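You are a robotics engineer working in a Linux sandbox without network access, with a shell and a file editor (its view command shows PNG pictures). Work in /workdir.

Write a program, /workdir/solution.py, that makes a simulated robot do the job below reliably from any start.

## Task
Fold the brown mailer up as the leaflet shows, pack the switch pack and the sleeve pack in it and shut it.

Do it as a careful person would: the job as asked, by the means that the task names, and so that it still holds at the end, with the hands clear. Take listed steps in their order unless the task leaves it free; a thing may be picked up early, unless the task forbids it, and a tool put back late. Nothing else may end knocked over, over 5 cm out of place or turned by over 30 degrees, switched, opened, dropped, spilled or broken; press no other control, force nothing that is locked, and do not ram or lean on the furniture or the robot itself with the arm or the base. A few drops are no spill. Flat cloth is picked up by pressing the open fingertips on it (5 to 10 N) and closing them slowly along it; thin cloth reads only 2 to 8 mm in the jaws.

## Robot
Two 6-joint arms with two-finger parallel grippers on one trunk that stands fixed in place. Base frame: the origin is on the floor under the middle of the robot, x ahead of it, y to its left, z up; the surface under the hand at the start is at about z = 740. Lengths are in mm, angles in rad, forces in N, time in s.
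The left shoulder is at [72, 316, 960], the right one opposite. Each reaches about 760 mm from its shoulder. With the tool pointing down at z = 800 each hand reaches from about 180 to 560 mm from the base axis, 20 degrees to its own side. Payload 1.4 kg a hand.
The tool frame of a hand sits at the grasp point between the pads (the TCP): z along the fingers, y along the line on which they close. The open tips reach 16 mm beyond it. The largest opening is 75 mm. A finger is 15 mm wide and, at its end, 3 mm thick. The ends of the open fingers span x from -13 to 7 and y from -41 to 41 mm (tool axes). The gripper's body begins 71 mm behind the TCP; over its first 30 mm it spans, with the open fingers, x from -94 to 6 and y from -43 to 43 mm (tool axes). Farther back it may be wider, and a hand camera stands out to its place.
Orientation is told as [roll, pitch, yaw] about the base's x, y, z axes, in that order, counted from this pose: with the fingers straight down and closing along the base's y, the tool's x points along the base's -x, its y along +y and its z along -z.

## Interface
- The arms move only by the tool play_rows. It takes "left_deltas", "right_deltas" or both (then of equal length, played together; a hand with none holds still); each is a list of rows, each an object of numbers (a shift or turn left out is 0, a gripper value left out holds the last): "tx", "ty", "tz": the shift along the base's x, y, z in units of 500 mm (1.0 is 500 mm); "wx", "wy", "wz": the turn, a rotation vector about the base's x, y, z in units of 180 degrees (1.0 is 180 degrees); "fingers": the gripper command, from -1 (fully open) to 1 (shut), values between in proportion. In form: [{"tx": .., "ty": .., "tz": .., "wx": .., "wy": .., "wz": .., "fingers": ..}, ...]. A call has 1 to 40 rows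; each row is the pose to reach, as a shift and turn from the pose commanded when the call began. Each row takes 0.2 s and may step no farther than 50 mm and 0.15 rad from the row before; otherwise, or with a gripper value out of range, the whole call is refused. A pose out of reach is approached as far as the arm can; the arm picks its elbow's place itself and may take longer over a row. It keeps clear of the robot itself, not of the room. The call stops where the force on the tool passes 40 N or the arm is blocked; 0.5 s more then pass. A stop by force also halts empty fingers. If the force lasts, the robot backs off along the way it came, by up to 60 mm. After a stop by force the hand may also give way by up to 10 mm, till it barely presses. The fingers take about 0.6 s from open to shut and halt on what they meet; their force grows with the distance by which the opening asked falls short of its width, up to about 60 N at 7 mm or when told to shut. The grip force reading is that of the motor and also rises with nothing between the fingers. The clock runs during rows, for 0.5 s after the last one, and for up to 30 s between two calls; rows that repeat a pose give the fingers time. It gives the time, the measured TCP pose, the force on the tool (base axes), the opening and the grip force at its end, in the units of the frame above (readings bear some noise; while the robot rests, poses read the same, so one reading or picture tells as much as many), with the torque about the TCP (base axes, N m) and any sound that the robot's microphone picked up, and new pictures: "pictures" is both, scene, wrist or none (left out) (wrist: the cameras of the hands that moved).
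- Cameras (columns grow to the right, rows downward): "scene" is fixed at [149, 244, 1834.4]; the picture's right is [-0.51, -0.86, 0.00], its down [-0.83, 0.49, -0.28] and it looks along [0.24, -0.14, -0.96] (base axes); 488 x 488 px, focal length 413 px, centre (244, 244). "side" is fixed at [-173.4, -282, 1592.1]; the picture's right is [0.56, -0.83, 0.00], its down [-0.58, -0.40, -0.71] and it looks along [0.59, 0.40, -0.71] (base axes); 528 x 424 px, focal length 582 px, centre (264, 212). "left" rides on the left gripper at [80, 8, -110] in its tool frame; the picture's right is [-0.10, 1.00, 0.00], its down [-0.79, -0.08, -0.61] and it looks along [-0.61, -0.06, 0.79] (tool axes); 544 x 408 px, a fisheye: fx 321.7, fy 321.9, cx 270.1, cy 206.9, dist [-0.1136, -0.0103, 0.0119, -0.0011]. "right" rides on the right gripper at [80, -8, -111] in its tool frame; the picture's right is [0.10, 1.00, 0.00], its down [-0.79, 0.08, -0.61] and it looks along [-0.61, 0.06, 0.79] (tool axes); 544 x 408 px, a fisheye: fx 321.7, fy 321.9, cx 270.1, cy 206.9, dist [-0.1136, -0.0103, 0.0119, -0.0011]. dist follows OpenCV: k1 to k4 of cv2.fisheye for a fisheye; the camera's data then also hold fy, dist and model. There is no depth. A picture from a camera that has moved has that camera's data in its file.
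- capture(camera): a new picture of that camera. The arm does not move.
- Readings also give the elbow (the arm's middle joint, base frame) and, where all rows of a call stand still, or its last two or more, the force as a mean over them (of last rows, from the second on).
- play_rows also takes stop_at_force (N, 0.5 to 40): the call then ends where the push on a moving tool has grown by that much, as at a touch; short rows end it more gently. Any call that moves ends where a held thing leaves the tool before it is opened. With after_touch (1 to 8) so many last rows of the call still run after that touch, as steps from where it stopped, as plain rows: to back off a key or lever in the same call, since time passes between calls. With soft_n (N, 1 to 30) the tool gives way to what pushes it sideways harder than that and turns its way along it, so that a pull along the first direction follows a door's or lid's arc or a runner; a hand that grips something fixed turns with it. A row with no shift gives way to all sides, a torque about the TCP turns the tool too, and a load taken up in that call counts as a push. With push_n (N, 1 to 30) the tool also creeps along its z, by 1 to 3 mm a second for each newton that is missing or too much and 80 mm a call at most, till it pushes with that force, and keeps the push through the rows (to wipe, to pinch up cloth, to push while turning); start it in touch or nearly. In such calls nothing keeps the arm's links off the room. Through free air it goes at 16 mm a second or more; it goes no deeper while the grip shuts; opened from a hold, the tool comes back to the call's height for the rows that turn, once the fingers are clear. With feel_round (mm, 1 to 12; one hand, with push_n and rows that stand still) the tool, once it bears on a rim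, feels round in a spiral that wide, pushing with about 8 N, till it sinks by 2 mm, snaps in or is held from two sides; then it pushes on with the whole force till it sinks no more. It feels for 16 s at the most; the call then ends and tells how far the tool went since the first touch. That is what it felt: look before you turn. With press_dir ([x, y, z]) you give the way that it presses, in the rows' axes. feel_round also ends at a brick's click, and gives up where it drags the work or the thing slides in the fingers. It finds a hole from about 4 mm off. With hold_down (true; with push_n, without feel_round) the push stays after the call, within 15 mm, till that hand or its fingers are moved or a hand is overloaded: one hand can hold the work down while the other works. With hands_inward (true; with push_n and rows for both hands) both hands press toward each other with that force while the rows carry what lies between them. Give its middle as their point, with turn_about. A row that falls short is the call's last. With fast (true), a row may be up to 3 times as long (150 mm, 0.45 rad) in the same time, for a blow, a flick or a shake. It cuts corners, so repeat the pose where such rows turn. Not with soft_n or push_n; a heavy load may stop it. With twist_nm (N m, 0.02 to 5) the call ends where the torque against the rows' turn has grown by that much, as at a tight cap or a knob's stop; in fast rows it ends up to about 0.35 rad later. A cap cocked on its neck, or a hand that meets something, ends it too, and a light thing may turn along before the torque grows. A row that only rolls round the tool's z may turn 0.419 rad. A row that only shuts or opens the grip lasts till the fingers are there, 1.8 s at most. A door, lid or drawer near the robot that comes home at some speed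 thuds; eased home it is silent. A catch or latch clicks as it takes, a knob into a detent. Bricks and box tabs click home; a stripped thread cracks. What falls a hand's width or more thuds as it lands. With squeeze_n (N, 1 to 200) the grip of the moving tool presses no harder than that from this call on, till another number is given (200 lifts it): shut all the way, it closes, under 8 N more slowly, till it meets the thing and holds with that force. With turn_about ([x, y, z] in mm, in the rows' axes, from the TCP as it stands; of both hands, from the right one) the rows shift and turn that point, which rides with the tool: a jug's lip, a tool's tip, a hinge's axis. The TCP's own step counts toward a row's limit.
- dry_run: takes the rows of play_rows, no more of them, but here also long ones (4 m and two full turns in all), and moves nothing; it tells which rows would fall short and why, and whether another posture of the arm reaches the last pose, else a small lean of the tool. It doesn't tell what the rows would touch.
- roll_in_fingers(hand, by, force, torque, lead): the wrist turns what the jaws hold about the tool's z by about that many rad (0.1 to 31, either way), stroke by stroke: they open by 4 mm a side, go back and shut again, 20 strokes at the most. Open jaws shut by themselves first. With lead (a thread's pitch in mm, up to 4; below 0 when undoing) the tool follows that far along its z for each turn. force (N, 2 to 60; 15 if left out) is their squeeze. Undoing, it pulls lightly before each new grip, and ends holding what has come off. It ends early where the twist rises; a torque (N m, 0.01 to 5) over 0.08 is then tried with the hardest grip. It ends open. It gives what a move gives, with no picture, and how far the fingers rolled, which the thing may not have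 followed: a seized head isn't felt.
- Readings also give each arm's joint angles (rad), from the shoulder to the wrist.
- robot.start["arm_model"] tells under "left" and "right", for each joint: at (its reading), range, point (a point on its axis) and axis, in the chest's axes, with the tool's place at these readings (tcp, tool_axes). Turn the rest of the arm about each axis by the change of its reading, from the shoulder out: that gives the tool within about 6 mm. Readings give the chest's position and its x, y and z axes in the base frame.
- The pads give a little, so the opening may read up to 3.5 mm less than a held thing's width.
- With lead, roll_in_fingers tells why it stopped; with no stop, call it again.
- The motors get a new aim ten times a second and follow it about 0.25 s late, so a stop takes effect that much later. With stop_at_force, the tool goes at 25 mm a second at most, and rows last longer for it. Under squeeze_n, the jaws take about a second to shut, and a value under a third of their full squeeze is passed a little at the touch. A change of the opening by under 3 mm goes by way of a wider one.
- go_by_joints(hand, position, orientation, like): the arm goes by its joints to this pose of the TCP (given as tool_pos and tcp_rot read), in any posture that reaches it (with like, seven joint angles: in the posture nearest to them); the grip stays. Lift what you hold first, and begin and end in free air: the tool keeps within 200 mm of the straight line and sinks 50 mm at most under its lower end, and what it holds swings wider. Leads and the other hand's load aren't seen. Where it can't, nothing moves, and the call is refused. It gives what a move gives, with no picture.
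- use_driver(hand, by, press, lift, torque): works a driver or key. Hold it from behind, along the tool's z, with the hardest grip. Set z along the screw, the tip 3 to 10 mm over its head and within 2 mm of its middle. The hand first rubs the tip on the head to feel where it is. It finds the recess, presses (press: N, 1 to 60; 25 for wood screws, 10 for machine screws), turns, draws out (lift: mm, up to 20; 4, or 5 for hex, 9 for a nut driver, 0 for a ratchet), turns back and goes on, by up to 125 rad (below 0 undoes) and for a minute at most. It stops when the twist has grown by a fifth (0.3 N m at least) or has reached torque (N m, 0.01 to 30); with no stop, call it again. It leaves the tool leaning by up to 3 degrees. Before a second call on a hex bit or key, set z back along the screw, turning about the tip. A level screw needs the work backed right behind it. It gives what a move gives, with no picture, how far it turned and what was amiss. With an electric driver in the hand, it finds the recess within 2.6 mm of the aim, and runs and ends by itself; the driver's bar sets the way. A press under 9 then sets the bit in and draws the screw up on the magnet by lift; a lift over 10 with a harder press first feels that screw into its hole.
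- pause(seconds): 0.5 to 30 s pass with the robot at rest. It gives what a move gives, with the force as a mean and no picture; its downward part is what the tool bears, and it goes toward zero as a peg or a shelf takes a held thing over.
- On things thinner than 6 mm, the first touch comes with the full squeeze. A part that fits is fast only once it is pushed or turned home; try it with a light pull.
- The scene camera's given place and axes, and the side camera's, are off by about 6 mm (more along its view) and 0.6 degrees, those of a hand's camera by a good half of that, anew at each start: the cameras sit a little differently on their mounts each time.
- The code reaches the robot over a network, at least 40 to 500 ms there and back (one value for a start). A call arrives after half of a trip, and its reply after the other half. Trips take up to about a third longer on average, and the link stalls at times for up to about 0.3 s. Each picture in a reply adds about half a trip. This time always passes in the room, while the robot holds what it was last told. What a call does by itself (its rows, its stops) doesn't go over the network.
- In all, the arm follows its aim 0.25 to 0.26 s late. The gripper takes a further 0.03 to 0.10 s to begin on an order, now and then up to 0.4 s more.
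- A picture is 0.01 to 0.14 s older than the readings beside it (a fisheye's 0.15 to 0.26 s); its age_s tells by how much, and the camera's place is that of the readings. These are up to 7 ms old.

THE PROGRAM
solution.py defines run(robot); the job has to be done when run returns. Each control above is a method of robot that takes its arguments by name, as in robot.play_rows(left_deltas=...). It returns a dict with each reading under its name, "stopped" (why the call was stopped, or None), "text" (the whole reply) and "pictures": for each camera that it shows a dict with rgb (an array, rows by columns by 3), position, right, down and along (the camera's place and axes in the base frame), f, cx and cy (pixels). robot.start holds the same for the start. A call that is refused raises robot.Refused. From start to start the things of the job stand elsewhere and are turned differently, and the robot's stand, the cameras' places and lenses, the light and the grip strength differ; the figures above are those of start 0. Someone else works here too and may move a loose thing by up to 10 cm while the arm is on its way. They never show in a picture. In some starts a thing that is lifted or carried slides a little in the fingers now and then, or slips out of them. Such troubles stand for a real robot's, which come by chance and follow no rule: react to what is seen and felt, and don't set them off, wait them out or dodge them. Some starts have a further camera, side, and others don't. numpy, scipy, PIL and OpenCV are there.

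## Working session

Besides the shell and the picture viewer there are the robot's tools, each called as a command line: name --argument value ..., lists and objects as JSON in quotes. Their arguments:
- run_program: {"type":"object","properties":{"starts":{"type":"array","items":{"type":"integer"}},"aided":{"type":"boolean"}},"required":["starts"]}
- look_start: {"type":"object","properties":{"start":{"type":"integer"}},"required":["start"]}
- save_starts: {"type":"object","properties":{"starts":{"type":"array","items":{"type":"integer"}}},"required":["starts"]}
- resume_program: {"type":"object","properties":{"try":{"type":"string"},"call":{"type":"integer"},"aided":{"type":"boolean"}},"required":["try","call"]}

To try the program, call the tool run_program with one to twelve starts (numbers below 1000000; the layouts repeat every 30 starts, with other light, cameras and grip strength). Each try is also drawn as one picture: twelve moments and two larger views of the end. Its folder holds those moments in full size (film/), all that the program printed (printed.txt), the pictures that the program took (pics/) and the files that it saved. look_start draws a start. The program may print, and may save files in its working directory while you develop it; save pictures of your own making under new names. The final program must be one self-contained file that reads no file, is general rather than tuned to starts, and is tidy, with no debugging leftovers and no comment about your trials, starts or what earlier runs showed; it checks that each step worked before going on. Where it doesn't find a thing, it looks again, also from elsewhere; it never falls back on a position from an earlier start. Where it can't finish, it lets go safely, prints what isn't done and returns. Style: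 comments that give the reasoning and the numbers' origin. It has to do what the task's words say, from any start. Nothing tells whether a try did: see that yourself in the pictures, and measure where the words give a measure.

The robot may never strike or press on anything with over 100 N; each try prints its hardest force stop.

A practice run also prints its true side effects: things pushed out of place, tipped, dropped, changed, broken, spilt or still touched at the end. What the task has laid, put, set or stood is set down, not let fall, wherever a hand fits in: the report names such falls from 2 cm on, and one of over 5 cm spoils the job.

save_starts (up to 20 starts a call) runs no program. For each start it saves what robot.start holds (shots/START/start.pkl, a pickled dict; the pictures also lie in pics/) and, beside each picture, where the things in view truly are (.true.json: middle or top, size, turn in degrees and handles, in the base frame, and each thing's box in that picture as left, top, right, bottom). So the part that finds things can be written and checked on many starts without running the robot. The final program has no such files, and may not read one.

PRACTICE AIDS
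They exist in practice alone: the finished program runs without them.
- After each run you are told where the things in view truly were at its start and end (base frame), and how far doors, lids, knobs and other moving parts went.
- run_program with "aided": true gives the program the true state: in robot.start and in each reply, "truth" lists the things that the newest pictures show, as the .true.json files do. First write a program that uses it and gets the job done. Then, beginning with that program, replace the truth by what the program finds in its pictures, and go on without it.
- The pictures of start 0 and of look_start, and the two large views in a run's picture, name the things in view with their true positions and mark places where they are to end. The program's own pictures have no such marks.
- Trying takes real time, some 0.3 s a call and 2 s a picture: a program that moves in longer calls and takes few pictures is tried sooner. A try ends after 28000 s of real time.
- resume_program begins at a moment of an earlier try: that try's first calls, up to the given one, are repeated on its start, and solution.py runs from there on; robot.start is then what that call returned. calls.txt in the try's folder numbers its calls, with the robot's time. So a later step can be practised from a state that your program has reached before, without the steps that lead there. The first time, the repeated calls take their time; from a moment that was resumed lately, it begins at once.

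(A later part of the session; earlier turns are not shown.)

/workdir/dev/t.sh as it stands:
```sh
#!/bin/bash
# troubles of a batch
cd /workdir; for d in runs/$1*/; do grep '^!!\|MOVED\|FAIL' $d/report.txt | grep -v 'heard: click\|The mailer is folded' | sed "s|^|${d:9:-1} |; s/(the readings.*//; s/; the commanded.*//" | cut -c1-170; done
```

run_program --starts '[43,45,47,55,41,51,58,59,33,56,50,49]' --aided true

```text
start 43: the program ran to its end; ended at 1205 s after 491 calls; force stops 0; side effects: none; picture: runs/081_start43/film.png
truly, at the start (base frame, mm): brown mailer middle [459.0, 46.0, 742.0], turned -137.0 degrees; switch pack middle [384.0, -263.0, 749.0], turned -144.0 degrees; brown mailer inside top [461.0, 43.0, 743.0], turned -137.0 degrees; sleeve pack middle [370.0, 447.0, 748.0], turned 133.0 degrees; brown mailer right inner wall middle [319.0, -84.0, 742.0], turned to -0.0 degrees (shut 90.0, open 0.0); brown mailer right wall top middle [343.0, -62.0, 742.0], turned to -0.0 degrees (shut 90.0, open 0.0); brown mailer right outer wall middle [368.0, -39.0, 742.0], turned to -0.0 degrees (shut 90.0, open 0.0); brown mailer front wall middle [399.0, 109.0, 742.0], turned to -0.0 degrees (shut 90.0, open 0.0); brown mailer right back ear middle [433.0, -95.0, 742.0], turned to -0.0 degrees (shut 90.0, open 0.0); brown mailer right front ear middle [316.0, 30.0, 742.0], turned to -0.0 degrees (shut 90.0, open 0.0); brown mailer left front ear middle [484.0, 187.0, 742.0], turned to -0.0 degrees (shut 90.0, open 0.0); brown mailer right lid wing middle [501.0, -152.0, 742.0], turned to -0.0 degrees (shut 90.0, open 0.0); brown mailer left outer wall middle [549.0, 131.0, 742.0], turned to -0.0 degrees (shut 90.0, open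 0.0); brown mailer back wall middle [518.0, -18.0, 742.0], turned to -0.0 degrees (shut 90.0, open 0.0); brown mailer left wall top middle [574.0, 154.0, 742.0], turned to -0.0 degrees (shut 90.0, open 0.0); brown mailer left inner wall middle [598.0, 177.0, 742.0], turned to -0.0 degrees (shut 90.0, open 0.0)
truly, at the end (base frame, mm): brown mailer middle [417.0, -3.0, 741.0], turned -93.0 degrees; scrap tray middle [455.0, -540.0, 754.0], turned -90.0 degrees; rusty switch middle [360.0, -650.0, 744.0], turned -85.0 degrees; brown mailer right wall top middle [412.0, -93.0, 803.0], turned to 84.6 degrees (shut 90.0, open 0.0); switch lead middle [505.0, -637.0, 742.0]; brown mailer right outer wall middle [412.0, -96.0, 772.0], turned to 89.6 degrees (shut 90.0, open 0.0); brown mailer left wall top middle [421.0, 87.0, 803.0], turned to 85.2 degrees (shut 90.0, open 0.0); brown mailer right inner wall middle [412.0, -89.0, 773.0], turned to 94.7 degrees (shut 90.0, open 0.0); brown mailer left outer wall middle [421.0, 90.0, 772.0], turned to 89.6 degrees (shut 90.0, open 0.0); bright switch middle [500.0, -675.0, 744.0], turned -96.0 degrees; brown mailer left inner wall middle [421.0, 83.0, 773.0], turned to 94.1 degrees (shut 90.0, open 0.0); brown mailer front wall middle [360.0, 0.0, 772.0], turned to 89.1 degrees (shut 90.0, open 0.0); brown mailer tuck flap middle [363.0, 0.0, 771.0], turned to 88.2 degrees (shut 90.0, open 0.0); brown mailer lid middle [417.0, -3.0, 800.0], turned to 91.4 degrees (shut 90.0, open 0.0)
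truly, parts that move: brown mailer right inner wall turns from 90 (shut) to 0 (open) degrees: -0 at the start, -0.9 to 111.3 on the way, 94.7 at the end; brown mailer right wall top turns from 90 (shut) to 0 (open) degrees: -0 at the start, -1.1 to 98.4 on the way, 84.6 at the end; brown mailer right outer wall turns from 90 (shut) to 0 (open) degrees: -0 at the start, -9.4 to 90.4 on the way, 89.6 at the end; brown mailer front wall turns from 90 (shut) to 0 (open) degrees: -0 at the start, -0.1 to 148.4 on the way, 89.1 at the end; brown mailer right back ear turns from 90 (shut) to 0 (open) degrees: -0 at the start, -26.6 to 144.9 on the way, 89.5 at the end; brown mailer right front ear turns from 90 (shut) to 0 (open) degrees: -0 at the start, -30.3 to 147.2 on the way, 89.5 at the end; brown mailer left front ear turns from 90 (shut) to 0 (open) degrees: -0 at the start, -25.5 to 157.8 on the way, 89.5 at the end; brown mailer right lid wing turns from 90 (shut) to 0 (open) degrees: -0 at the start, -0 to 155.5 on the way, 92.5 at the end
The mailer is folded, packed and shut.

start 45: the program ran to its end; ended at 1182 s after 462 calls; force stops 0; side effects: none; picture: runs/081_start45/film.png
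truly, at the start (base frame, mm): brown mailer middle [374.0, 162.0, 742.0], turned -12.0 degrees; switch pack middle [363.0, -107.0, 749.0], turned 11.0 degrees; brown mailer inside top [375.0, 166.0, 743.0], turned -12.0 degrees; sleeve pack middle [271.0, 523.0, 748.0], turned -152.0 degrees; brown mailer left front ear middle [243.0, 102.0, 742.0], turned to -0.0 degrees (shut 90.0, open 0.0); brown mailer front wall middle [356.0, 77.0, 742.0], turned to -0.0 degrees (shut 90.0, open 0.0); brown mailer left outer wall middle [252.0, 188.0, 742.0], turned to -0.0 degrees (shut 90.0, open 0.0); brown mailer left wall top middle [219.0, 195.0, 742.0], turned to -0.0 degrees (shut 90.0, open 0.0); brown mailer left inner wall middle [187.0, 202.0, 742.0], turned to -0.0 degrees (shut 90.0, open 0.0); brown mailer right front ear middle [468.0, 54.0, 742.0], turned to -0.0 degrees (shut 90.0, open 0.0); brown mailer left back ear middle [279.0, 270.0, 742.0], turned to -0.0 degrees (shut 90.0, open 0.0); brown mailer back wall middle [392.0, 247.0, 742.0], turned to -0.1 degrees (shut 90.0, open 0.0); brown mailer right outer wall middle [495.0, 136.0, 742.0], turned to -0.0 degrees (shut 90.0, open 0.0); brown mailer left lid wing middle [308.0, 353.0, 742.0], turned to -0.0 degrees (shut 90.0, open 0.0); brown mailer right wall top middle [528.0, 129.0, 742.0], turned to -0.0 degrees (shut 90.0, open 0.0); brown mailer right back ear middle [504.0, 222.0, 742.0], turned to -0.0 degrees (shut 90.0, open 0.0)
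truly, at the end (base frame, mm): brown mailer middle [410.0, -6.0, 741.0], turned -90.0 degrees; scrap tray middle [405.0, -440.0, 754.0], turned -90.0 degrees; rusty switch middle [310.0, -550.0, 744.0], turned -85.0 degrees; switch lead middle [455.0, -537.0, 742.0]; bright switch middle [450.0, -575.0, 744.0], turned -96.0 degrees; brown mailer right wall top middle [409.0, -96.0, 803.0], turned to 89.3 degrees (shut 90.0, open 0.0); brown mailer left wall top middle [410.0, 84.0, 803.0], turned to 89.7 degrees (shut 90.0, open 0.0); brown mailer right outer wall middle [409.0, -100.0, 772.0], turned to 89.5 degrees (shut 90.0, open 0.0); brown mailer left outer wall middle [410.0, 87.0, 772.0], turned to 89.5 degrees (shut 90.0, open 0.0); brown mailer right inner wall middle [409.0, -93.0, 773.0], turned to 90.0 degrees (shut 90.0, open 0.0); brown mailer left inner wall middle [410.0, 80.0, 773.0], turned to 89.7 degrees (shut 90.0, open 0.0); brown mailer left lid wing middle [411.0, 75.0, 778.0], turned to 91.3 degrees (shut 90.0, open 0.0); brown mailer right lid wing middle [410.0, -88.0, 778.0], turned to 91.5 degrees (shut 90.0, open 0.0); switch lead middle [596.0, -577.0, 742.0]; brown mailer front wall middle [353.0, -6.0, 772.0], turned to 89.1 degrees (shut 90.0, open 0.0); brown mailer tuck flap middle [356.0, -6.0, 771.0], turned to 88.2 degrees (shut 90.0, open 0.0)
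truly, parts that move: brown mailer left front ear turns from 90 (shut) to 0 (open) degrees: -0 at the start, -24.9 to 151.6 on the way, 89.5 at the end; brown mailer front wall turns from 90 (shut) to 0 (open) degrees: -0 at the start, -0 to 148.1 on the way, 89.1 at the end; brown mailer left outer wall turns from 90 (shut) to 0 (open) degrees: -0 at the start, -0.9 to 90.4 on the way, 89.5 at the end; brown mailer left wall top turns from 90 (shut) to 0 (open) degrees: -0 at the start, -1 to 98.1 on the way, 89.7 at the end; brown mailer left inner wall turns from 90 (shut) to 0 (open) degrees: -0 at the start, -0 to 111.8 on the way, 89.7 at the end; brown mailer right front ear turns from 90 (shut) to 0 (open) degrees: -0 at the start, -29.1 to 150.8 on the way, 89.5 at the end; brown mailer left back ear turns from 90 (shut) to 0 (open) degrees: -0 at the start, -21.4 to 146.5 on the way, 89.5 at the end; brown mailer back wall turns from 90 (shut) to 0 (open) degrees: -0.1 at the start, -0.1 to 146.6 on the way, 91.1 at the end
The mailer is folded, packed and shut.

start 47: the program ran to its end; ended at 1325 s after 505 calls; force stops 0; side effects: none; picture: runs/081_start47/film.png
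truly, at the start (base frame, mm): brown mailer middle [481.0, -46.0, 742.0], turned -48.0 degrees; switch pack middle [397.0, -300.0, 749.0], turned 62.0 degrees; brown mailer inside top [484.0, -44.0, 743.0], turned -48.0 degrees; sleeve pack middle [501.0, 337.0, 748.0], turned -2.0 degrees; rusty switch middle [410.0, -650.0, 744.0], turned -85.0 degrees; scrap tray middle [505.0, -540.0, 754.0], turned -90.0 degrees; switch lead middle [555.0, -637.0, 742.0]; brown mailer left inner wall middle [353.0, 95.0, 742.0], turned to -0.0 degrees (shut 90.0, open 0.0); bright switch middle [550.0, -675.0, 744.0], turned -96.0 degrees; brown mailer right front ear middle [494.0, -189.0, 742.0], turned to -0.0 degrees (shut 90.0, open 0.0); brown mailer left wall top middle [375.0, 71.0, 742.0], turned to -0.0 degrees (shut 90.0, open 0.0)
truly, at the end (base frame, mm): brown mailer middle [425.0, 1.0, 741.0], turned -94.0 degrees; scrap tray middle [505.0, -540.0, 754.0], turned -90.0 degrees; rusty switch middle [410.0, -650.0, 744.0], turned -85.0 degrees; brown mailer left wall top middle [431.0, 91.0, 803.0], turned to 86.9 degrees (shut 90.0, open 0.0); brown mailer right wall top middle [419.0, -89.0, 803.0], turned to 84.3 degrees (shut 90.0, open 0.0); brown mailer left outer wall middle [431.0, 94.0, 772.0], turned to 89.5 degrees (shut 90.0, open 0.0); brown mailer right outer wall middle [419.0, -93.0, 772.0], turned to 89.6 degrees (shut 90.0, open 0.0); brown mailer left inner wall middle [430.0, 87.0, 773.0], turned to 92.4 degrees (shut 90.0, open 0.0); brown mailer right inner wall middle [420.0, -86.0, 773.0], turned to 95.0 degrees (shut 90.0, open 0.0); switch lead middle [555.0, -637.0, 742.0]; bright switch middle [550.0, -675.0, 744.0], turned -96.0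 degrees; brown mailer front wall middle [368.0, 4.0, 772.0], turned to 89.1 degrees (shut 90.0, open 0.0); brown mailer tuck flap middle [371.0, 4.0, 771.0], turned to 88.2 degrees (shut 90.0, open 0.0); brown mailer lid middle [425.0, 1.0, 800.0], turned to 91.4 degrees (shut 90.0, open 0.0)
truly, parts that move: brown mailer left inner wall turns from 90 (shut) to 0 (open) degrees: -0 at the start, -1.2 to 110.8 on the way, 92.4 at the end; brown mailer right front ear turns from 90 (shut) to 0 (open) degrees: -0 at the start, -27.9 to 150.4 on the way, 89.5 at the end; brown mailer left wall top turns from 90 (shut) to 0 (open) degrees: -0 at the start, -0.7 to 98 on the way, 86.9 at the end; brown mailer back wall turns from 90 (shut) to 0 (open) degrees: -0 at the start, -0.1 to 147.6 on the way, 91 at the end; brown mailer right back ear turns from 90 (shut) to 0 (open) degrees: -0 at the start, -27.8 to 144.3 on the way, 89.5 at the end; brown mailer lid turns from 90 (shut) to 0 (open) degrees: 0 at the start, -21.6 to 91.4 on the way, 91.4 at the end; brown mailer left back ear turns from 90 (shut) to 0 (open) degrees: -0 at the start, -24.8 to 144.9 on the way, 89.5 at the end; brown mailer right outer wall turns from 90 (shut) to 0 (open) degrees: -0 at the start, -7 to 90.2 on the way, 89.6 at the end
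The mailer is folded, packed and shut.

start 55: the program ran to its end; ended at 1094 s after 467 calls; force stops 0; side effects: none; picture: runs/081_start55/film.png
truly, at the start (base frame, mm): brown mailer middle [421.0, 47.0, 741.0], turned -69.0 degrees; switch pack middle [523.0, -206.0, 749.0], turned -146.0 degrees; brown mailer inside top [425.0, 48.0, 743.0], turned -69.0 degrees; sleeve pack middle [354.0, 451.0, 748.0], turned 163.0 degrees; brown mailer left inner wall middle [351.0, 225.0, 741.0], turned to 0.0 degrees (shut 90.0, open 0.0); brown mailer left wall top middle [363.0, 194.0, 741.0], turned to 0.0 degrees (shut 90.0, open 0.0); brown mailer left outer wall middle [376.0, 162.0, 741.0], turned to -0.0 degrees (shut 90.0, open 0.0); scrap tray middle [455.0, -490.0, 754.0], turned -90.0 degrees; brown mailer left front ear middle [299.0, 122.0, 741.0], turned to -0.0 degrees (shut 90.0, open 0.0); rusty switch middle [360.0, -600.0, 744.0], turned -85.0 degrees; brown mailer left back ear middle [459.0, 185.0, 741.0], turned to 0.0 degrees (shut 90.0, open 0.0); brown mailer front wall middle [340.0, 15.0, 741.0], turned to 0.0 degrees (shut 90.0, open 0.0); switch lead middle [505.0, -587.0, 742.0]; brown mailer left lid wing middle [544.0, 207.0, 741.0], turned to 0.0 degrees (shut 90.0, open 0.0); brown mailer back wall middle [502.0, 78.0, 741.0], turned to -0.0 degrees (shut 90.0, open 0.0); bright switch middle [500.0, -625.0, 744.0], turned -96.0 degrees
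truly, at the end (base frame, mm): brown mailer middle [426.0, 5.0, 741.0], turned -94.0 degrees; scrap tray middle [455.0, -490.0, 754.0], turned -90.0 degrees; rusty switch middle [360.0, -600.0, 744.0], turned -85.0 degrees; switch lead middle [505.0, -587.0, 742.0]; bright switch middle [500.0, -625.0, 744.0], turned -96.0 degrees; brown mailer left wall top middle [432.0, 95.0, 803.0], turned to 89.7 degrees (shut 90.0, open 0.0); brown mailer right wall top middle [420.0, -85.0, 803.0], turned to 86.3 degrees (shut 90.0, open 0.0); brown mailer left outer wall middle [432.0, 98.0, 772.0], turned to 89.5 degrees (shut 90.0, open 0.0); brown mailer right outer wall middle [420.0, -88.0, 772.0], turned to 89.6 degrees (shut 90.0, open 0.0); brown mailer left inner wall middle [431.0, 91.0, 773.0], turned to 89.7 degrees (shut 90.0, open 0.0); brown mailer right inner wall middle [420.0, -81.0, 773.0], turned to 93.0 degrees (shut 90.0, open 0.0); brown mailer right lid wing middle [421.0, -76.0, 778.0], turned to 91.5 degrees (shut 90.0, open 0.0); brown mailer front wall middle [369.0, 9.0, 772.0], turned to 89.0 degrees (shut 90.0, open 0.0); brown mailer tuck flap middle [372.0, 9.0, 771.0], turned to 88.2 degrees (shut 90.0, open 0.0); brown mailer lid middle [426.0, 5.0, 800.0], turned to 91.4 degrees (shut 90.0, open 0.0)
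truly, parts that move: brown mailer left inner wall turns from 90 (shut) to 0 (open) degrees: 0 at the start, -0.1 to 110.8 on the way, 89.7 at the end; brown mailer left wall top turns from 90 (shut) to 0 (open) degrees: 0 at the start, -1 to 97.6 on the way, 89.7 at the end; brown mailer left outer wall turns from 90 (shut) to 0 (open) degrees: -0 at the start, -0.7 to 90.4 on the way, 89.5 at the end; brown mailer left front ear turns from 90 (shut) to 0 (open) degrees: -0 at the start, -25.1 to 157.8 on the way, 89.5 at the end; brown mailer left back ear turns from 90 (shut) to 0 (open) degrees: 0 at the start, -22.6 to 146.6 on the way, 89.5 at the end; brown mailer front wall turns from 90 (shut) to 0 (open) degrees: 0 at the start, 0 to 148 on the way, 89 at the end; brown mailer left lid wing turns from 90 (shut) to 0 (open) degrees: 0 at the start, -35.3 to 151.1 on the way, 90.2 at the end; brown mailer back wall turns from 90 (shut) to 0 (open) degrees: -0 at the start, -0.1 to 146.8 on the way, 91 at the end
The mailer is folded, packed and shut.

start 41: the program ran to its end; ended at 1180 s after 486 calls; force stops 0; side effects: none; picture: runs/081_start41/film.png
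truly, at the start (base frame, mm): brown mailer middle [424.0, -9.0, 742.0], turned -51.0 degrees; switch pack middle [539.0, -273.0, 749.0], turned -59.0 degrees; brown mailer inside top [427.0, -6.0, 743.0], turned -51.0 degrees; sleeve pack middle [487.0, 331.0, 748.0], turned -177.0 degrees; scrap tray middle [455.0, -540.0, 754.0], turned -90.0 degrees; rusty switch middle [360.0, -650.0, 744.0], turned -85.0 degrees; switch lead middle [505.0, -637.0, 742.0]; brown mailer left inner wall middle [304.0, 140.0, 742.0], turned to -0.0 degrees (shut 90.0, open 0.0); bright switch middle [500.0, -675.0, 744.0], turned -96.0 degrees; brown mailer left wall top middle [325.0, 114.0, 742.0], turned to -0.0 degrees (shut 90.0, open 0.0); brown mailer left back ear middle [419.0, 134.0, 742.0], turned to -0.0 degrees (shut 90.0, open 0.0); brown mailer left lid wing middle [493.0, 181.0, 742.0], turned to -0.0 degrees (shut 90.0, open 0.0); brown mailer right front ear middle [429.0, -152.0, 742.0], turned to -0.0 degrees (shut 90.0, open 0.0); brown mailer left outer wall middle [346.0, 88.0, 742.0], turned to -0.0 degrees (shut 90.0, open 0.0)
truly, at the end (base frame, mm): brown mailer middle [426.0, 6.0, 741.0], turned -98.0 degrees; scrap tray middle [455.0, -540.0, 754.0], turned -90.0 degrees; rusty switch middle [360.0, -650.0, 744.0], turned -85.0 degrees; switch lead middle [505.0, -637.0, 742.0]; brown mailer left wall top middle [438.0, 95.0, 803.0], turned to 85.4 degrees (shut 90.0, open 0.0); brown mailer right wall top middle [414.0, -84.0, 803.0], turned to 86.1 degrees (shut 90.0, open 0.0); brown mailer left outer wall middle [439.0, 98.0, 772.0], turned to 89.6 degrees (shut 90.0, open 0.0); brown mailer right outer wall middle [414.0, -87.0, 772.0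], turned to 89.5 degrees (shut 90.0, open 0.0); brown mailer left inner wall middle [438.0, 91.0, 773.0], turned to 93.9 degrees (shut 90.0, open 0.0); brown mailer right inner wall middle [415.0, -80.0, 773.0], turned to 93.2 degrees (shut 90.0, open 0.0); bright switch middle [500.0, -675.0, 744.0], turned -96.0 degrees; brown mailer front wall middle [369.0, 13.0, 772.0], turned to 88.1 degrees (shut 90.0, open 0.0); brown mailer tuck flap middle [373.0, 13.0, 771.0], turned to 88.3 degrees (shut 90.0, open 0.0); brown mailer lid middle [427.0, 6.0, 800.0], turned to 91.3 degrees (shut 90.0, open 0.0)
truly, parts that move: brown mailer left inner wall turns from 90 (shut) to 0 (open) degrees: -0 at the start, -0 to 111.4 on the way, 93.9 at the end; brown mailer left wall top turns from 90 (shut) to 0 (open) degrees: -0 at the start, -0.8 to 98.2 on the way, 85.4 at the end; brown mailer left back ear turns from 90 (shut) to 0 (open) degrees: -0 at the start, -22.4 to 148.6 on the way, 89.5 at the end; brown mailer left lid wing turns from 90 (shut) to 0 (open) degrees: -0 at the start, -36.3 to 153.8 on the way, 91.5 at the end; brown mailer right front ear turns from 90 (shut) to 0 (open) degrees: -0 at the start, -27.8 to 146.7 on the way, 89.5 at the end; brown mailer left outer wall turns from 90 (shut) to 0 (open) degrees: -0 at the start, -0.2 to 90.2 on the way, 89.6 at the end; brown mailer back wall turns from 90 (shut) to 0 (open) degrees: -0 at the start, -0.2 to 147.2 on the way, 91.1 at the end; brown mailer right back ear turns from 90 (shut) to 0 (open) degrees: -0 at the start, -26.7 to 143.5 on the way, 89.4 at the end
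The mailer is folded, packed and shut.

start 51: the program ran to its end; ended at 1215 s after 508 calls; force stops 0; side effects: none; picture: runs/081_start51/film.png
truly, at the start (base frame, mm): brown mailer middle [490.0, -59.0, 741.0], turned -108.0 degrees; switch pack middle [483.0, -373.0, 749.0], turned -85.0 degrees; brown mailer inside top [494.0, -61.0, 743.0], turned -108.0 degrees; sleeve pack middle [468.0, 338.0, 748.0], turned -67.0 degrees; brown mailer left front ear middle [445.0, 77.0, 741.0], turned to -0.0 degrees (shut 90.0, open 0.0); brown mailer front wall middle [408.0, -32.0, 741.0], turned to 0.0 degrees (shut 90.0, open 0.0); brown mailer left outer wall middle [529.0, 58.0, 741.0], turned to -0.0 degrees (shut 90.0, open 0.0); brown mailer left wall top middle [540.0, 90.0, 741.0], turned to 0.0 degrees (shut 90.0, open 0.0); rusty switch middle [460.0, -700.0, 744.0], turned -85.0 degrees; brown mailer left inner wall middle [550.0, 122.0, 741.0], turned to 0.0 degrees (shut 90.0, open 0.0); brown mailer right front ear middle [372.0, -141.0, 741.0], turned to -0.0 degrees (shut 90.0, open 0.0); scrap tray middle [555.0, -590.0, 754.0], turned -90.0 degrees; brown mailer left back ear middle [607.0, 22.0, 741.0], turned to 0.0 degrees (shut 90.0, open 0.0); brown mailer right outer wall middle [451.0, -177.0, 741.0], turned to -0.0 degrees (shut 90.0, open 0.0); brown mailer back wall middle [572.0, -87.0, 741.0], turned to -0.0 degrees (shut 90.0, open 0.0); brown mailer right wall top middle [440.0, -209.0, 741.0], turned to 0.0 degrees (shut 90.0, open 0.0)
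truly, at the end (base frame, mm): brown mailer middle [420.0, 1.0, 741.0], turned -91.0 degrees; brown mailer left wall top middle [421.0, 92.0, 803.0], turned to 90.2 degrees (shut 90.0, open 0.0); brown mailer right wall top middle [419.0, -89.0, 803.0], turned to 86.6 degrees (shut 90.0, open 0.0); scrap tray middle [555.0, -590.0, 754.0], turned -90.0 degrees; brown mailer left outer wall middle [421.0, 95.0, 772.0], turned to 89.5 degrees (shut 90.0, open 0.0); brown mailer right outer wall middle [419.0, -92.0, 772.0], turned to 89.6 degrees (shut 90.0, open 0.0); brown mailer left inner wall middle [421.0, 88.0, 772.0], turned to 89.1 degrees (shut 90.0, open 0.0); brown mailer right inner wall middle [419.0, -85.0, 773.0], turned to 92.8 degrees (shut 90.0, open 0.0); brown mailer right lid wing middle [419.0, -80.0, 778.0], turned to 90.6 degrees (shut 90.0, open 0.0); rusty switch middle [460.0, -700.0, 744.0], turned -85.0 degrees; brown mailer front wall middle [363.0, 2.0, 772.0], turned to 89.1 degrees (shut 90.0, open 0.0); brown mailer tuck flap middle [366.0, 2.0, 771.0], turned to 88.4 degrees (shut 90.0, open 0.0); brown mailer lid middle [420.0, 1.0, 800.0], turned to 91.2 degrees (shut 90.0, open 0.0)
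truly, parts that move: brown mailer left front ear turns from 90 (shut) to 0 (open) degrees: -0 at the start, -24.1 to 157.7 on the way, 89.5 at the end; brown mailer front wall turns from 90 (shut) to 0 (open) degrees: 0 at the start, 0 to 147.7 on the way, 89.1 at the end; brown mailer left outer wall turns from 90 (shut) to 0 (open) degrees: -0 at the start, -3.1 to 90.2 on the way, 89.5 at the end; brown mailer left wall top turns from 90 (shut) to 0 (open) degrees: 0 at the start, -0.8 to 98.4 on the way, 90.2 at the end; brown mailer left inner wall turns from 90 (shut) to 0 (open) degrees: 0 at the start, 0 to 111.3 on the way, 89.1 at the end; brown mailer right front ear turns from 90 (shut) to 0 (open) degrees: -0 at the start, -27.9 to 154.6 on the way, 89.5 at the end; brown mailer left back ear turns from 90 (shut) to 0 (open) degrees: 0 at the start, -26 to 148.1 on the way, 89.5 at the end; brown mailer right outer wall turns from 90 (shut) to 0 (open) degrees: -0 at the start, -7.1 to 90.1 on the way, 89.6 at the end
The mailer is folded, packed and shut.

start 58: the program ran to its end; ended at 1141 s after 482 calls; force stops 0; side effects: none; picture: runs/081_start58/film.png
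truly, at the start (base frame, mm): brown mailer middle [381.0, 109.0, 742.0], turned -104.0 degrees; switch pack middle [457.0, -226.0, 749.0], turned 153.0 degrees; brown mailer inside top [385.0, 108.0, 743.0], turned -104.0 degrees; sleeve pack middle [548.0, 391.0, 748.0], turned -72.0 degrees; scrap tray middle [455.0, -490.0, 754.0], turned -90.0 degrees; rusty switch middle [360.0, -600.0, 744.0], turned -85.0 degrees; switch lead middle [505.0, -587.0, 742.0]; bright switch middle [500.0, -625.0, 744.0], turned -96.0 degrees; brown mailer left front ear middle [325.0, 241.0, 742.0], turned to -0.0 degrees (shut 90.0, open 0.0); brown mailer left inner wall middle [426.0, 294.0, 742.0], turned to -0.0 degrees (shut 90.0, open 0.0); brown mailer left wall top middle [419.0, 262.0, 742.0], turned to -0.0 degrees (shut 90.0, open 0.0); brown mailer right inner wall middle [336.0, -77.0, 742.0], turned to -0.0 degrees (shut 90.0, open 0.0); brown mailer left outer wall middle [411.0, 229.0, 742.0], turned to -0.0 degrees (shut 90.0, open 0.0); brown mailer right wall top middle [343.0, -45.0, 742.0], turned to -0.0 degrees (shut 90.0, open 0.0); brown mailer front wall middle [297.0, 129.0, 742.0], turned to -0.0 degrees (shut 90.0, open 0.0)
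truly, at the end (base frame, mm): brown mailer middle [423.0, 5.0, 741.0], turned -95.0 degrees; scrap tray middle [455.0, -490.0, 754.0], turned -90.0 degrees; rusty switch middle [360.0, -600.0, 744.0], turned -85.0 degrees; switch lead middle [505.0, -587.0, 742.0]; bright switch middle [500.0, -625.0, 744.0], turned -96.0 degrees; brown mailer left wall top middle [430.0, 95.0, 803.0], turned to 88.1 degrees (shut 90.0, open 0.0); brown mailer right wall top middle [415.0, -85.0, 803.0], turned to 85.9 degrees (shut 90.0, open 0.0); brown mailer left outer wall middle [430.0, 98.0, 772.0], turned to 89.5 degrees (shut 90.0, open 0.0); brown mailer right outer wall middle [415.0, -88.0, 772.0], turned to 89.6 degrees (shut 90.0, open 0.0); brown mailer left inner wall middle [430.0, 91.0, 773.0], turned to 91.2 degrees (shut 90.0, open 0.0); brown mailer right inner wall middle [416.0, -81.0, 773.0], turned to 93.4 degrees (shut 90.0, open 0.0); brown mailer right lid wing middle [417.0, -76.0, 778.0], turned to 91.8 degrees (shut 90.0, open 0.0); brown mailer front wall middle [366.0, 9.0, 772.0], turned to 89.1 degrees (shut 90.0, open 0.0); brown mailer tuck flap middle [369.0, 9.0, 771.0], turned to 88.0 degrees (shut 90.0, open 0.0); brown mailer lid middle [423.0, 5.0, 800.0], turned to 91.5 degrees (shut 90.0, open 0.0)
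truly, parts that move: brown mailer left front ear turns from 90 (shut) to 0 (open) degrees: -0 at the start, -24.7 to 153.2 on the way, 89.5 at the end; brown mailer left inner wall turns from 90 (shut) to 0 (open) degrees: -0 at the start, -1.5 to 111.7 on the way, 91.2 at the end; brown mailer left wall top turns from 90 (shut) to 0 (open) degrees: -0 at the start, -1.1 to 98.2 on the way, 88.1 at the end; brown mailer right inner wall turns from 90 (shut) to 0 (open) degrees: -0 at the start, -1.3 to 111.4 on the way, 93.4 at the end; brown mailer left outer wall turns from 90 (shut) to 0 (open) degrees: -0 at the start, -0.3 to 90 on the way, 89.5 at the end; brown mailer right wall top turns from 90 (shut) to 0 (open) degrees: -0 at the start, -1.1 to 98.4 on the way, 85.9 at the end; brown mailer front wall turns from 90 (shut) to 0 (open) degrees: -0 at the start, -0.1 to 148 on the way, 89.1 at the end; brown mailer back wall turns from 90 (shut) to 0 (open) degrees: -0 at the start, -0.1 to 146.9 on the way, 90.9 at the end
The mailer is folded, packed and shut.

start 59: the program ran to its end; ended at 1201 s after 527 calls; force stops 0; side effects: none; picture: runs/081_start59/film.png
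truly, at the start (base frame, mm): brown mailer middle [354.0, 57.0, 741.0], turned -83.0 degrees; switch pack middle [412.0, -296.0, 749.0], turned -151.0 degrees; brown mailer inside top [358.0, 58.0, 743.0], turned -83.0 degrees; sleeve pack middle [442.0, 360.0, 748.0], turned -74.0 degrees; brown mailer right front ear middle [284.0, -68.0, 741.0], turned to -0.0 degrees (shut 90.0, open 0.0); brown mailer front wall middle [268.0, 46.0, 741.0], turned to 0.0 degrees (shut 90.0, open 0.0); brown mailer right outer wall middle [370.0, -66.0, 741.0], turned to -0.0 degrees (shut 90.0, open 0.0); brown mailer right wall top middle [374.0, -99.0, 741.0], turned to 0.0 degrees (shut 90.0, open 0.0); brown mailer right inner wall middle [379.0, -132.0, 741.0], turned to 0.0 degrees (shut 90.0, open 0.0); brown mailer right back ear middle [454.0, -46.0, 741.0], turned to 0.0 degrees (shut 90.0, open 0.0); brown mailer left front ear middle [255.0, 160.0, 741.0], turned to -0.0 degrees (shut 90.0, open 0.0); brown mailer back wall middle [441.0, 68.0, 741.0], turned to -0.0 degrees (shut 90.0, open 0.0); brown mailer left outer wall middle [339.0, 180.0, 741.0], turned to -0.0 degrees (shut 90.0, open 0.0); brown mailer right lid wing middle [539.0, -24.0, 741.0], turned to 0.0 degrees (shut 90.0, open 0.0); brown mailer left wall top middle [334.0, 214.0, 741.0], turned to 0.0 degrees (shut 90.0, open 0.0); brown mailer left inner wall middle [330.0, 247.0, 741.0], turned to 0.0 degrees (shut 90.0, open 0.0)
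truly, at the end (base frame, mm): brown mailer middle [435.0, -28.0, 741.0], turned -101.0 degrees; scrap tray middle [455.0, -540.0, 754.0], turned -90.0 degrees; rusty switch middle [360.0, -650.0, 744.0], turned -85.0 degrees; brown mailer right wall top middle [418.0, -117.0, 803.0], turned to 87.8 degrees (shut 90.0, open 0.0); brown mailer right front ear middle [384.0, -110.0, 773.0], turned to 89.5 degrees (shut 90.0, open 0.0); brown mailer right outer wall middle [417.0, -120.0, 772.0], turned to 89.5 degrees (shut 90.0, open 0.0); brown mailer right inner wall middle [418.0, -113.0, 773.0], turned to 91.5 degrees (shut 90.0, open 0.0); switch lead middle [505.0, -637.0, 742.0]; bright switch middle [500.0, -675.0, 744.0], turned -96.0 degrees; brown mailer left front ear middle [418.0, 67.0, 773.0], turned to 89.5 degrees (shut 90.0, open 0.0); brown mailer left wall top middle [452.0, 60.0, 803.0], turned to 90.0 degrees (shut 90.0, open 0.0); brown mailer left outer wall middle [452.0, 64.0, 772.0], turned to 89.5 degrees (shut 90.0, open 0.0); brown mailer left inner wall middle [451.0, 57.0, 773.0], turned to 89.3 degrees (shut 90.0, open 0.0); brown mailer left lid wing middle [451.0, 52.0, 778.0], turned to 91.6 degrees (shut 90.0, open 0.0); brown mailer lid middle [435.0, -28.0, 800.0], turned to 91.3 degrees (shut 90.0, open 0.0); brown mailer front wall middle [376.0, -17.0, 772.0], turned to 84.7 degrees (shut 90.0, open 0.0)
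truly, parts that move: brown mailer right front ear turns from 90 (shut) to 0 (open) degrees: -0 at the start, -29.4 to 148.2 on the way, 89.5 at the end; brown mailer front wall turns from 90 (shut) to 0 (open) degrees: 0 at the start, 0 to 148.1 on the way, 84.7 at the end; brown mailer right outer wall turns from 90 (shut) to 0 (open) degrees: -0 at the start, -8.5 to 90.4 on the way, 89.5 at the end; brown mailer right wall top turns from 90 (shut) to 0 (open) degrees: 0 at the start, -1.1 to 98.4 on the way, 87.8 at the end; brown mailer right inner wall turns from 90 (shut) to 0 (open) degrees: 0 at the start, -0.7 to 111.5 on the way, 91.5 at the end; brown mailer right back ear turns from 90 (shut) to 0 (open) degrees: 0 at the start, -26.5 to 144.6 on the way, 89.4 at the end; brown mailer left front ear turns from 90 (shut) to 0 (open) degrees: -0 at the start, -24.8 to 155.3 on the way, 89.5 at the end; brown mailer back wall turns from 90 (shut) to 0 (open) degrees: -0 at the start, -0.1 to 147.1 on the way, 91.1 at the end
The mailer is folded, packed and shut.

start 33: the program ran to its end; ended at 1191 s after 493 calls; force stops 0; side effects: none; picture: runs/081_start33/film.png
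truly, at the start (base frame, mm): brown mailer middle [389.0, 71.0, 742.0], turned -83.0 degrees; switch pack middle [399.0, -279.0, 749.0], turned -32.0 degrees; brown mailer inside top [393.0, 71.0, 743.0], turned -83.0 degrees; sleeve pack middle [617.0, 483.0, 748.0], turned -118.0 degrees; brown mailer right front ear middle [318.0, -54.0, 742.0], turned to -0.0 degrees (shut 90.0, open 0.0); brown mailer front wall middle [303.0, 60.0, 742.0], turned to -0.0 degrees (shut 90.0, open 0.0); brown mailer right outer wall middle [404.0, -52.0, 742.0], turned to -0.0 degrees (shut 90.0, open 0.0); brown mailer right wall top middle [408.0, -86.0, 742.0], turned to -0.0 degrees (shut 90.0, open 0.0); brown mailer right inner wall middle [412.0, -119.0, 742.0], turned to -0.0 degrees (shut 90.0, open 0.0); brown mailer left front ear middle [290.0, 174.0, 742.0], turned to -0.0 degrees (shut 90.0, open 0.0); brown mailer right back ear middle [488.0, -33.0, 742.0], turned to -0.0 degrees (shut 90.0, open 0.0); brown mailer left inner wall middle [366.0, 261.0, 742.0], turned to -0.0 degrees (shut 90.0, open 0.0); brown mailer back wall middle [475.0, 82.0, 742.0], turned to -0.0 degrees (shut 90.0, open 0.0); brown mailer left outer wall middle [374.0, 194.0, 742.0], turned to -0.0 degrees (shut 90.0, open 0.0); brown mailer left wall top middle [370.0, 228.0, 742.0], turned to -0.0 degrees (shut 90.0, open 0.0); brown mailer left back ear middle [460.0, 195.0, 742.0], turned to -0.0 degrees (shut 90.0, open 0.0)
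truly, at the end (base frame, mm): brown mailer middle [432.0, -14.0, 741.0], turned -101.0 degrees; rusty switch middle [410.0, -600.0, 744.0], turned -85.0 degrees; scrap tray middle [505.0, -490.0, 754.0], turned -90.0 degrees; brown mailer right wall top middle [416.0, -103.0, 803.0], turned to 85.7 degrees (shut 90.0, open 0.0); brown mailer right outer wall middle [415.0, -106.0, 772.0], turned to 89.6 degrees (shut 90.0, open 0.0); brown mailer right inner wall middle [416.0, -99.0, 773.0], turned to 93.6 degrees (shut 90.0, open 0.0); switch lead middle [555.0, -587.0, 742.0]; brown mailer left wall top middle [449.0, 75.0, 803.0], turned to 89.0 degrees (shut 90.0, open 0.0); brown mailer left outer wall middle [450.0, 78.0, 772.0], turned to 89.5 degrees (shut 90.0, open 0.0); brown mailer left inner wall middle [448.0, 71.0, 773.0], turned to 90.4 degrees (shut 90.0, open 0.0); brown mailer lid middle [433.0, -14.0, 800.0], turned to 91.3 degrees (shut 90.0, open 0.0); brown mailer front wall middle [376.0, -3.0, 772.0], turned to 89.1 degrees (shut 90.0, open 0.0); brown mailer tuck flap middle [379.0, -4.0, 771.0], turned to 88.3 degrees (shut 90.0, open 0.0)
truly, parts that move: brown mailer right front ear turns from 90 (shut) to 0 (open) degrees: -0 at the start, -29.5 to 153 on the way, 89.5 at the end; brown mailer front wall turns from 90 (shut) to 0 (open) degrees: -0 at the start, -0.1 to 148.1 on the way, 89.1 at the end; brown mailer right outer wall turns from 90 (shut) to 0 (open) degrees: -0 at the start, -8.4 to 90.4 on the way, 89.6 at the end; brown mailer right wall top turns from 90 (shut) to 0 (open) degrees: -0 at the start, -1.1 to 98.3 on the way, 85.7 at the end; brown mailer right inner wall turns from 90 (shut) to 0 (open) degrees: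 -0 at the start, -0.3 to 110.1 on the way, 93.6 at the end; brown mailer left front ear turns from 90 (shut) to 0 (open) degrees: -0 at the start, -25.2 to 154.6 on the way, 89.5 at the end; brown mailer right back ear turns from 90 (shut) to 0 (open) degrees: -0 at the start, -26.5 to 146.1 on the way, 89.5 at the end; brown mailer left inner wall turns from 90 (shut) to 0 (open) degrees: -0 at the start, -0 to 111.3 on the way, 90.4 at the end
The mailer is folded, packed and shut.

start 56: the program ran to its end; ended at 1101 s after 469 calls; force stops 0; side effects: none; picture: runs/081_start56/film.png
truly, at the start (base frame, mm): brown mailer middle [392.0, 27.0, 742.0], turned -76.0 degrees; switch pack middle [404.0, -317.0, 749.0], turned -107.0 degrees; brown mailer inside top [395.0, 28.0, 743.0], turned -76.0 degrees; sleeve pack middle [565.0, 377.0, 748.0], turned 3.0 degrees; brown mailer right front ear middle [336.0, -105.0, 742.0], turned to -0.0 degrees (shut 90.0, open 0.0); brown mailer front wall middle [307.0, 7.0, 742.0], turned to -0.0 degrees (shut 90.0, open 0.0); brown mailer right outer wall middle [421.0, -93.0, 742.0], turned to -0.0 degrees (shut 90.0, open 0.0); brown mailer right wall top middle [429.0, -126.0, 742.0], turned to -0.0 degrees (shut 90.0, open 0.0); brown mailer right inner wall middle [437.0, -158.0, 742.0], turned to -0.0 degrees (shut 90.0, open 0.0); brown mailer left front ear middle [281.0, 119.0, 742.0], turned to -0.0 degrees (shut 90.0, open 0.0); brown mailer left inner wall middle [346.0, 213.0, 742.0], turned to -0.0 degrees (shut 90.0, open 0.0); brown mailer right back ear middle [502.0, -64.0, 742.0], turned to -0.0 degrees (shut 90.0, open 0.0); brown mailer back wall middle [476.0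, 48.0, 742.0], turned to -0.0 degrees (shut 90.0, open 0.0); brown mailer left outer wall middle [362.0, 148.0, 742.0], turned to -0.0 degrees (shut 90.0, open 0.0); brown mailer left wall top middle [354.0, 181.0, 742.0], turned to -0.0 degrees (shut 90.0, open 0.0); brown mailer left back ear middle [447.0, 159.0, 742.0], turned to -0.0 degrees (shut 90.0, open 0.0)
truly, at the end (base frame, mm): brown mailer middle [415.0, 3.0, 741.0], turned -92.0 degrees; scrap tray middle [505.0, -590.0, 754.0], turned -90.0 degrees; brown mailer right wall top middle [412.0, -87.0, 803.0], turned to 84.0 degrees (shut 90.0, open 0.0); brown mailer left wall top middle [417.0, 94.0, 803.0], turned to 88.5 degrees (shut 90.0, open 0.0); rusty switch middle [410.0, -700.0, 744.0], turned -85.0 degrees; brown mailer right outer wall middle [412.0, -90.0, 772.0], turned to 89.6 degrees (shut 90.0, open 0.0); brown mailer left outer wall middle [417.0, 97.0, 772.0], turned to 89.5 degrees (shut 90.0, open 0.0); brown mailer right inner wall middle [412.0, -83.0, 773.0], turned to 95.3 degrees (shut 90.0, open 0.0); brown mailer left inner wall middle [417.0, 90.0, 773.0], turned to 90.8 degrees (shut 90.0, open 0.0); switch lead middle [555.0, -687.0, 742.0]; brown mailer front wall middle [358.0, 5.0, 772.0], turned to 89.1 degrees (shut 90.0, open 0.0); brown mailer tuck flap middle [361.0, 5.0, 771.0], turned to 88.2 degrees (shut 90.0, open 0.0); brown mailer lid middle [415.0, 3.0, 800.0], turned to 91.4 degrees (shut 90.0, open 0.0)
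truly, parts that move: brown mailer right front ear turns from 90 (shut) to 0 (open) degrees: -0 at the start, -28.6 to 153 on the way, 89.5 at the end; brown mailer front wall turns from 90 (shut) to 0 (open) degrees: -0 at the start, -0.1 to 148.1 on the way, 89.1 at the end; brown mailer right outer wall turns from 90 (shut) to 0 (open) degrees: -0 at the start, -7.6 to 90.4 on the way, 89.6 at the end; brown mailer right wall top turns from 90 (shut) to 0 (open) degrees: -0 at the start, -0.8 to 98.4 on the way, 84 at the end; brown mailer right inner wall turns from 90 (shut) to 0 (open) degrees: -0 at the start, -0.6 to 110.7 on the way, 95.3 at the end; brown mailer left front ear turns from 90 (shut) to 0 (open) degrees: -0 at the start, -24.7 to 154.9 on the way, 89.5 at the end; brown mailer left inner wall turns from 90 (shut) to 0 (open) degrees: -0 at the start, -0 to 110.7 on the way, 90.8 at the end; brown mailer right back ear turns from 90 (shut) to 0 (open) degrees: -0 at the start, -25.6 to 150.9 on the way, 89.5 at the end
The mailer is folded, packed and shut.

start 50: the program ran to its end; ended at 1201 s after 557 calls; force stops 0; side effects: none; picture: runs/081_start50/film.png
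truly, at the start (base frame, mm): brown mailer middle [412.0, -38.0, 742.0], turned -31.0 degrees; switch pack middle [489.0, -235.0, 749.0], turned -5.0 degrees; brown mailer inside top [414.0, -35.0, 743.0], turned -31.0 degrees; sleeve pack middle [613.0, 317.0, 748.0], turned 130.0 degrees; rusty switch middle [410.0, -650.0, 744.0], turned -85.0 degrees; scrap tray middle [505.0, -540.0, 754.0], turned -90.0 degrees; switch lead middle [555.0, -637.0, 742.0]; bright switch middle [550.0, -675.0, 744.0], turned -96.0 degrees; brown mailer right front ear middle [465.0, -171.0, 742.0], turned to -0.0 degrees (shut 90.0, open 0.0); brown mailer left lid wing middle [412.0, 164.0, 742.0], turned to 0.0 degrees (shut 90.0, open 0.0)
truly, at the end (base frame, mm): brown mailer middle [410.0, 11.0, 741.0], turned -91.0 degrees; scrap tray middle [505.0, -540.0, 754.0], turned -90.0 degrees; rusty switch middle [410.0, -650.0, 744.0], turned -85.0 degrees; brown mailer left wall top middle [411.0, 101.0, 803.0], turned to 90.0 degrees (shut 90.0, open 0.0); brown mailer right wall top middle [408.0, -79.0, 803.0], turned to 83.1 degrees (shut 90.0, open 0.0); brown mailer left outer wall middle [411.0, 105.0, 772.0], turned to 89.5 degrees (shut 90.0, open 0.0); brown mailer right outer wall middle [408.0, -82.0, 772.0], turned to 89.6 degrees (shut 90.0, open 0.0); brown mailer left inner wall middle [411.0, 98.0, 773.0], turned to 89.3 degrees (shut 90.0, open 0.0); brown mailer right inner wall middle [408.0, -75.0, 773.0], turned to 96.1 degrees (shut 90.0, open 0.0); brown mailer left lid wing middle [412.0, 93.0, 778.0], turned to 91.5 degrees (shut 90.0, open 0.0); switch lead middle [555.0, -637.0, 742.0]; bright switch middle [550.0, -675.0, 744.0], turned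 -96.0 degrees; brown mailer front wall middle [353.0, 12.0, 772.0], turned to 89.1 degrees (shut 90.0, open 0.0); brown mailer tuck flap middle [356.0, 12.0, 771.0], turned to 88.1 degrees (shut 90.0, open 0.0); brown mailer lid middle [410.0, 11.0, 800.0], turned to 91.5 degrees (shut 90.0, open 0.0)
truly, parts that move: brown mailer right front ear turns from 90 (shut) to 0 (open) degrees: -0 at the start, -27.9 to 151.6 on the way, 89.5 at the end; brown mailer left lid wing turns from 90 (shut) to 0 (open) degrees: 0 at the start, -35.8 to 153.2 on the way, 91.5 at the end; brown mailer front wall turns from 90 (shut) to 0 (open) degrees: -0 at the start, -0 to 147.7 on the way, 89.1 at the end; brown mailer left front ear turns from 90 (shut) to 0 (open) degrees: -0 at the start, -23.8 to 161.9 on the way, 89.5 at the end; brown mailer back wall turns from 90 (shut) to 0 (open) degrees: -0.1 at the start, -0.1 to 147.1 on the way, 90.9 at the end; brown mailer right outer wall turns from 90 (shut) to 0 (open) degrees: -0 at the start, -7.8 to 90.4 on the way, 89.6 at the end; brown mailer right back ear turns from 90 (shut) to 0 (open) degrees: -0 at the start, -26.5 to 140.8 on the way, 89.5 at the end; brown mailer right wall top turns from 90 (shut) to 0 (open) degrees: -0 at the start, -0.8 to 98 on the way, 83.1 at the end
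The mailer is folded, packed and shut.

start 49: the program ran to its end; ended at 1116 s after 476 calls; force stops 0; side effects: none; picture: runs/081_start49/film.png
truly, at the start (base frame, mm): brown mailer middle [545.0, 37.0, 742.0], turned 54.0 degrees; switch pack middle [554.0, -392.0, 749.0], turned -56.0 degrees; brown mailer inside top [542.0, 39.0, 743.0], turned 54.0 degrees; sleeve pack middle [435.0, 346.0, 748.0], turned 82.0 degrees; scrap tray middle [505.0, -590.0, 754.0], turned -90.0 degrees; rusty switch middle [410.0, -700.0, 744.0], turned -85.0 degrees; brown mailer tuck flap middle [340.0, 186.0, 741.0], turned to 0.0 degrees (shut 90.0, open 0.0); brown mailer right lid wing middle [466.0, 223.0, 742.0], turned to -0.0 degrees (shut 90.0, open 0.0); switch lead middle [555.0, -687.0, 742.0]; brown mailer lid middle [406.0, 138.0, 742.0], turned to 0.0 degrees (shut 90.0, open 0.0); brown mailer left inner wall middle [433.0, -118.0, 742.0], turned to -0.0 degrees (shut 90.0, open 0.0); bright switch middle [550.0, -725.0, 744.0], turned -96.0 degrees
truly, at the end (base frame, mm): brown mailer middle [409.0, -3.0, 741.0], turned -92.0 degrees; scrap tray middle [505.0, -590.0, 754.0], turned -90.0 degrees; brown mailer right wall top middle [406.0, -94.0, 803.0], turned to 83.8 degrees (shut 90.0, open 0.0); brown mailer left wall top middle [413.0, 87.0, 803.0], turned to 85.2 degrees (shut 90.0, open 0.0); rusty switch middle [410.0, -700.0, 744.0], turned -85.0 degrees; brown mailer right outer wall middle [405.0, -97.0, 772.0], turned to 89.6 degrees (shut 90.0, open 0.0); brown mailer right inner wall middle [406.0, -90.0, 773.0], turned to 95.5 degrees (shut 90.0, open 0.0); brown mailer left outer wall middle [413.0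, 90.0, 772.0], turned to 89.6 degrees (shut 90.0, open 0.0); brown mailer left inner wall middle [413.0, 83.0, 773.0], turned to 94.1 degrees (shut 90.0, open 0.0); switch lead middle [555.0, -687.0, 742.0]; brown mailer front wall middle [352.0, -1.0, 772.0], turned to 89.1 degrees (shut 90.0, open 0.0); brown mailer tuck flap middle [356.0, -1.0, 771.0], turned to 88.1 degrees (shut 90.0, open 0.0); brown mailer lid middle [410.0, -3.0, 800.0], turned to 91.5 degrees (shut 90.0, open 0.0)
truly, parts that move: brown mailer tuck flap turns from 90 (shut) to 0 (open) degrees: 0 at the start, 0 to 113.4 on the way, 88.1 at the end; brown mailer right lid wing turns from 90 (shut) to 0 (open) degrees: -0 at the start, -0 to 152.4 on the way, 90.8 at the end; brown mailer lid turns from 90 (shut) to 0 (open) degrees: 0 at the start, -20.7 to 91.5 on the way, 91.5 at the end; brown mailer left inner wall turns from 90 (shut) to 0 (open) degrees: -0 at the start, -0 to 110.4 on the way, 94.1 at the end; brown mailer back wall turns from 90 (shut) to 0 (open) degrees: -0 at the start, -0.1 to 146.8 on the way, 91 at the end; brown mailer front wall turns from 90 (shut) to 0 (open) degrees: -0 at the start, -0.1 to 147.9 on the way, 89.1 at the end; brown mailer left outer wall turns from 90 (shut) to 0 (open) degrees: -0 at the start, -0.2 to 90.4 on the way, 89.6 at the end; brown mailer left back ear turns from 90 (shut) to 0 (open) degrees: -0 at the start, -21.1 to 145 on the way, 89.5 at the end
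The mailer is folded, packed and shut.
```

```bash
cd /workdir; bash dev/t.sh 081; tail -22 runs/081_start59/report.txt | cut -c1-200; cp -r src dev/src_081
```

```text
start33 !!    # 51 stopped in row 9 (right hand): the held thing left the tool
start33 !! lay the switch pack aside: stopped in row 9 (right hand): the held thing left the tool
start33 !! locate carrier switch pack 58
start47 !! PACK SHIFT pick switch pack (392,-298) (410,-334) 50
start47 !! PACK SHIFT pick switch pack (410,-334) (398,-358) 52
start50 !! PACK SHIFT pick sleeve pack (624,302) (598,310) 63
start50 !! PACK SHIFT pick sleeve pack (598,310) (626,301) 65
start50 !! lay the sleeve pack aside: the left hand can't reach [631. 309. 782.]
start50 107 t166 MOVED:approach  | 395,37,37 e(6,-11,-2) 
start50 111 t168 MOVED:approach  | 395,37,37 e(6,-11,-2) 
start50 115 t169 MOVED:approach  | 394,36,37 e(5,-12,-2) 
start50 !!    # 480 left hand out of reach, approached as far as the arm can: row 5 (row 5: the arm would meet the other arm; short by 2.0 mm and 0.105 rad)
start50 !! shut the lid: left hand out of reach, approached as far as the arm can: row 5 (row 5: the arm would meet the other arm; short by 2.0 mm and 0.105 rad)
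start50 !!    # 507 left hand out of reach, approached as far as the arm can: row 6 (row 6: the arm would meet the other arm; short by 3.0 mm and 0.14 rad)
start50 !! shut the lid: left hand out of reach, approached as far as the arm can: row 6 (row 6: the arm would meet the other arm; short by 3.0 mm and 0.14 rad)
start51 !! fold the left side wall: the side wall is 2.1 mm thick
start51 !!    # 482 stopped in row 13 (left hand): the held thing left the tool
start59 !! fold the left side wall: the side wall is 2.2 mm thick
== 16 fold the right wing
447 t995 see:fold_wing 0.81 | 409,-4,-1 e(-2,2,0) innerL=89/94 topL=92/86 tuck=60
451 t1007 top R (58,-58,109) m(5,-7,0) op0.0 | 409,-4,-1 e(-2,2,1) lid=-9 wingR=153
456 t1036 see:fold_wing 0.80 | 409,-4,-0 e(-2,2,1) innerL=89/94 topL=92/86 wingR=91/88
ck 457 t1038
== 17 crease the lid
467 t1064 see:slide 0.85 | 427,-26,-8 e(-1,2,1) innerL=89/94 lid=-6 topL=90/86
472 t1074 see:crease_lid 0.83 | 428,-30,-9 e(-2,1,1) innerL=89/94 topL=90/86
477 t1086 top L (-33,6,75) m(-3,6,-7) op0.0 | 428,-30,-9 e(-4,-2,1) back=91 lid=84 tuck=52
484 t1117 see:crease_lid 0.75 | 431,-27,-10 e(-2,1,0) innerL=89/94 lid=52
ck 485 t1119
== 18 shut the lid
491 t1128 tuck_in R (117,48,10) m(0,-1,-1) op56.0 | 431,-27,-10 e(-2,1,0) 
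497 t1132 tuck_in R (114,46,5) m(4,-3,1) op55.9 | 431,-27,-10 e(-2,1,0) 
501 t1141 tuck_in L (-19,4,122) m(0,0,1) op59.8 | 431,-27,-10 e(-4,2,0) tuck=114
504 t1145 tuck_in L (-32,3,77) m(-1,-2,0) op44.0 | 431,-27,-10 e(-4,1,1) lid=72 tuck=109
507 t1147 tuck_in L (-38,5,78) m(5,0,0) op56.0 | 431,-27,-10 e(-3,1,1) front=85 lid=76 tuck=98
512 t1156 top L (-40,6,68) m(4,1,2) op55.8 | 431,-27,-10 e(-3,1,1) lid=91 tuck=88
520 t1186 see:shut_lid 0.79 | 434,-26,-10 e(-1,2,1) innerL=89/94 lid=91/85
524 t1191 see:shut_lid 0.69 | 433,-26,-10 e(-2,2,1) innerL=89/94
ck 525 t1192
!! The mailer is folded, packed and shut.
```

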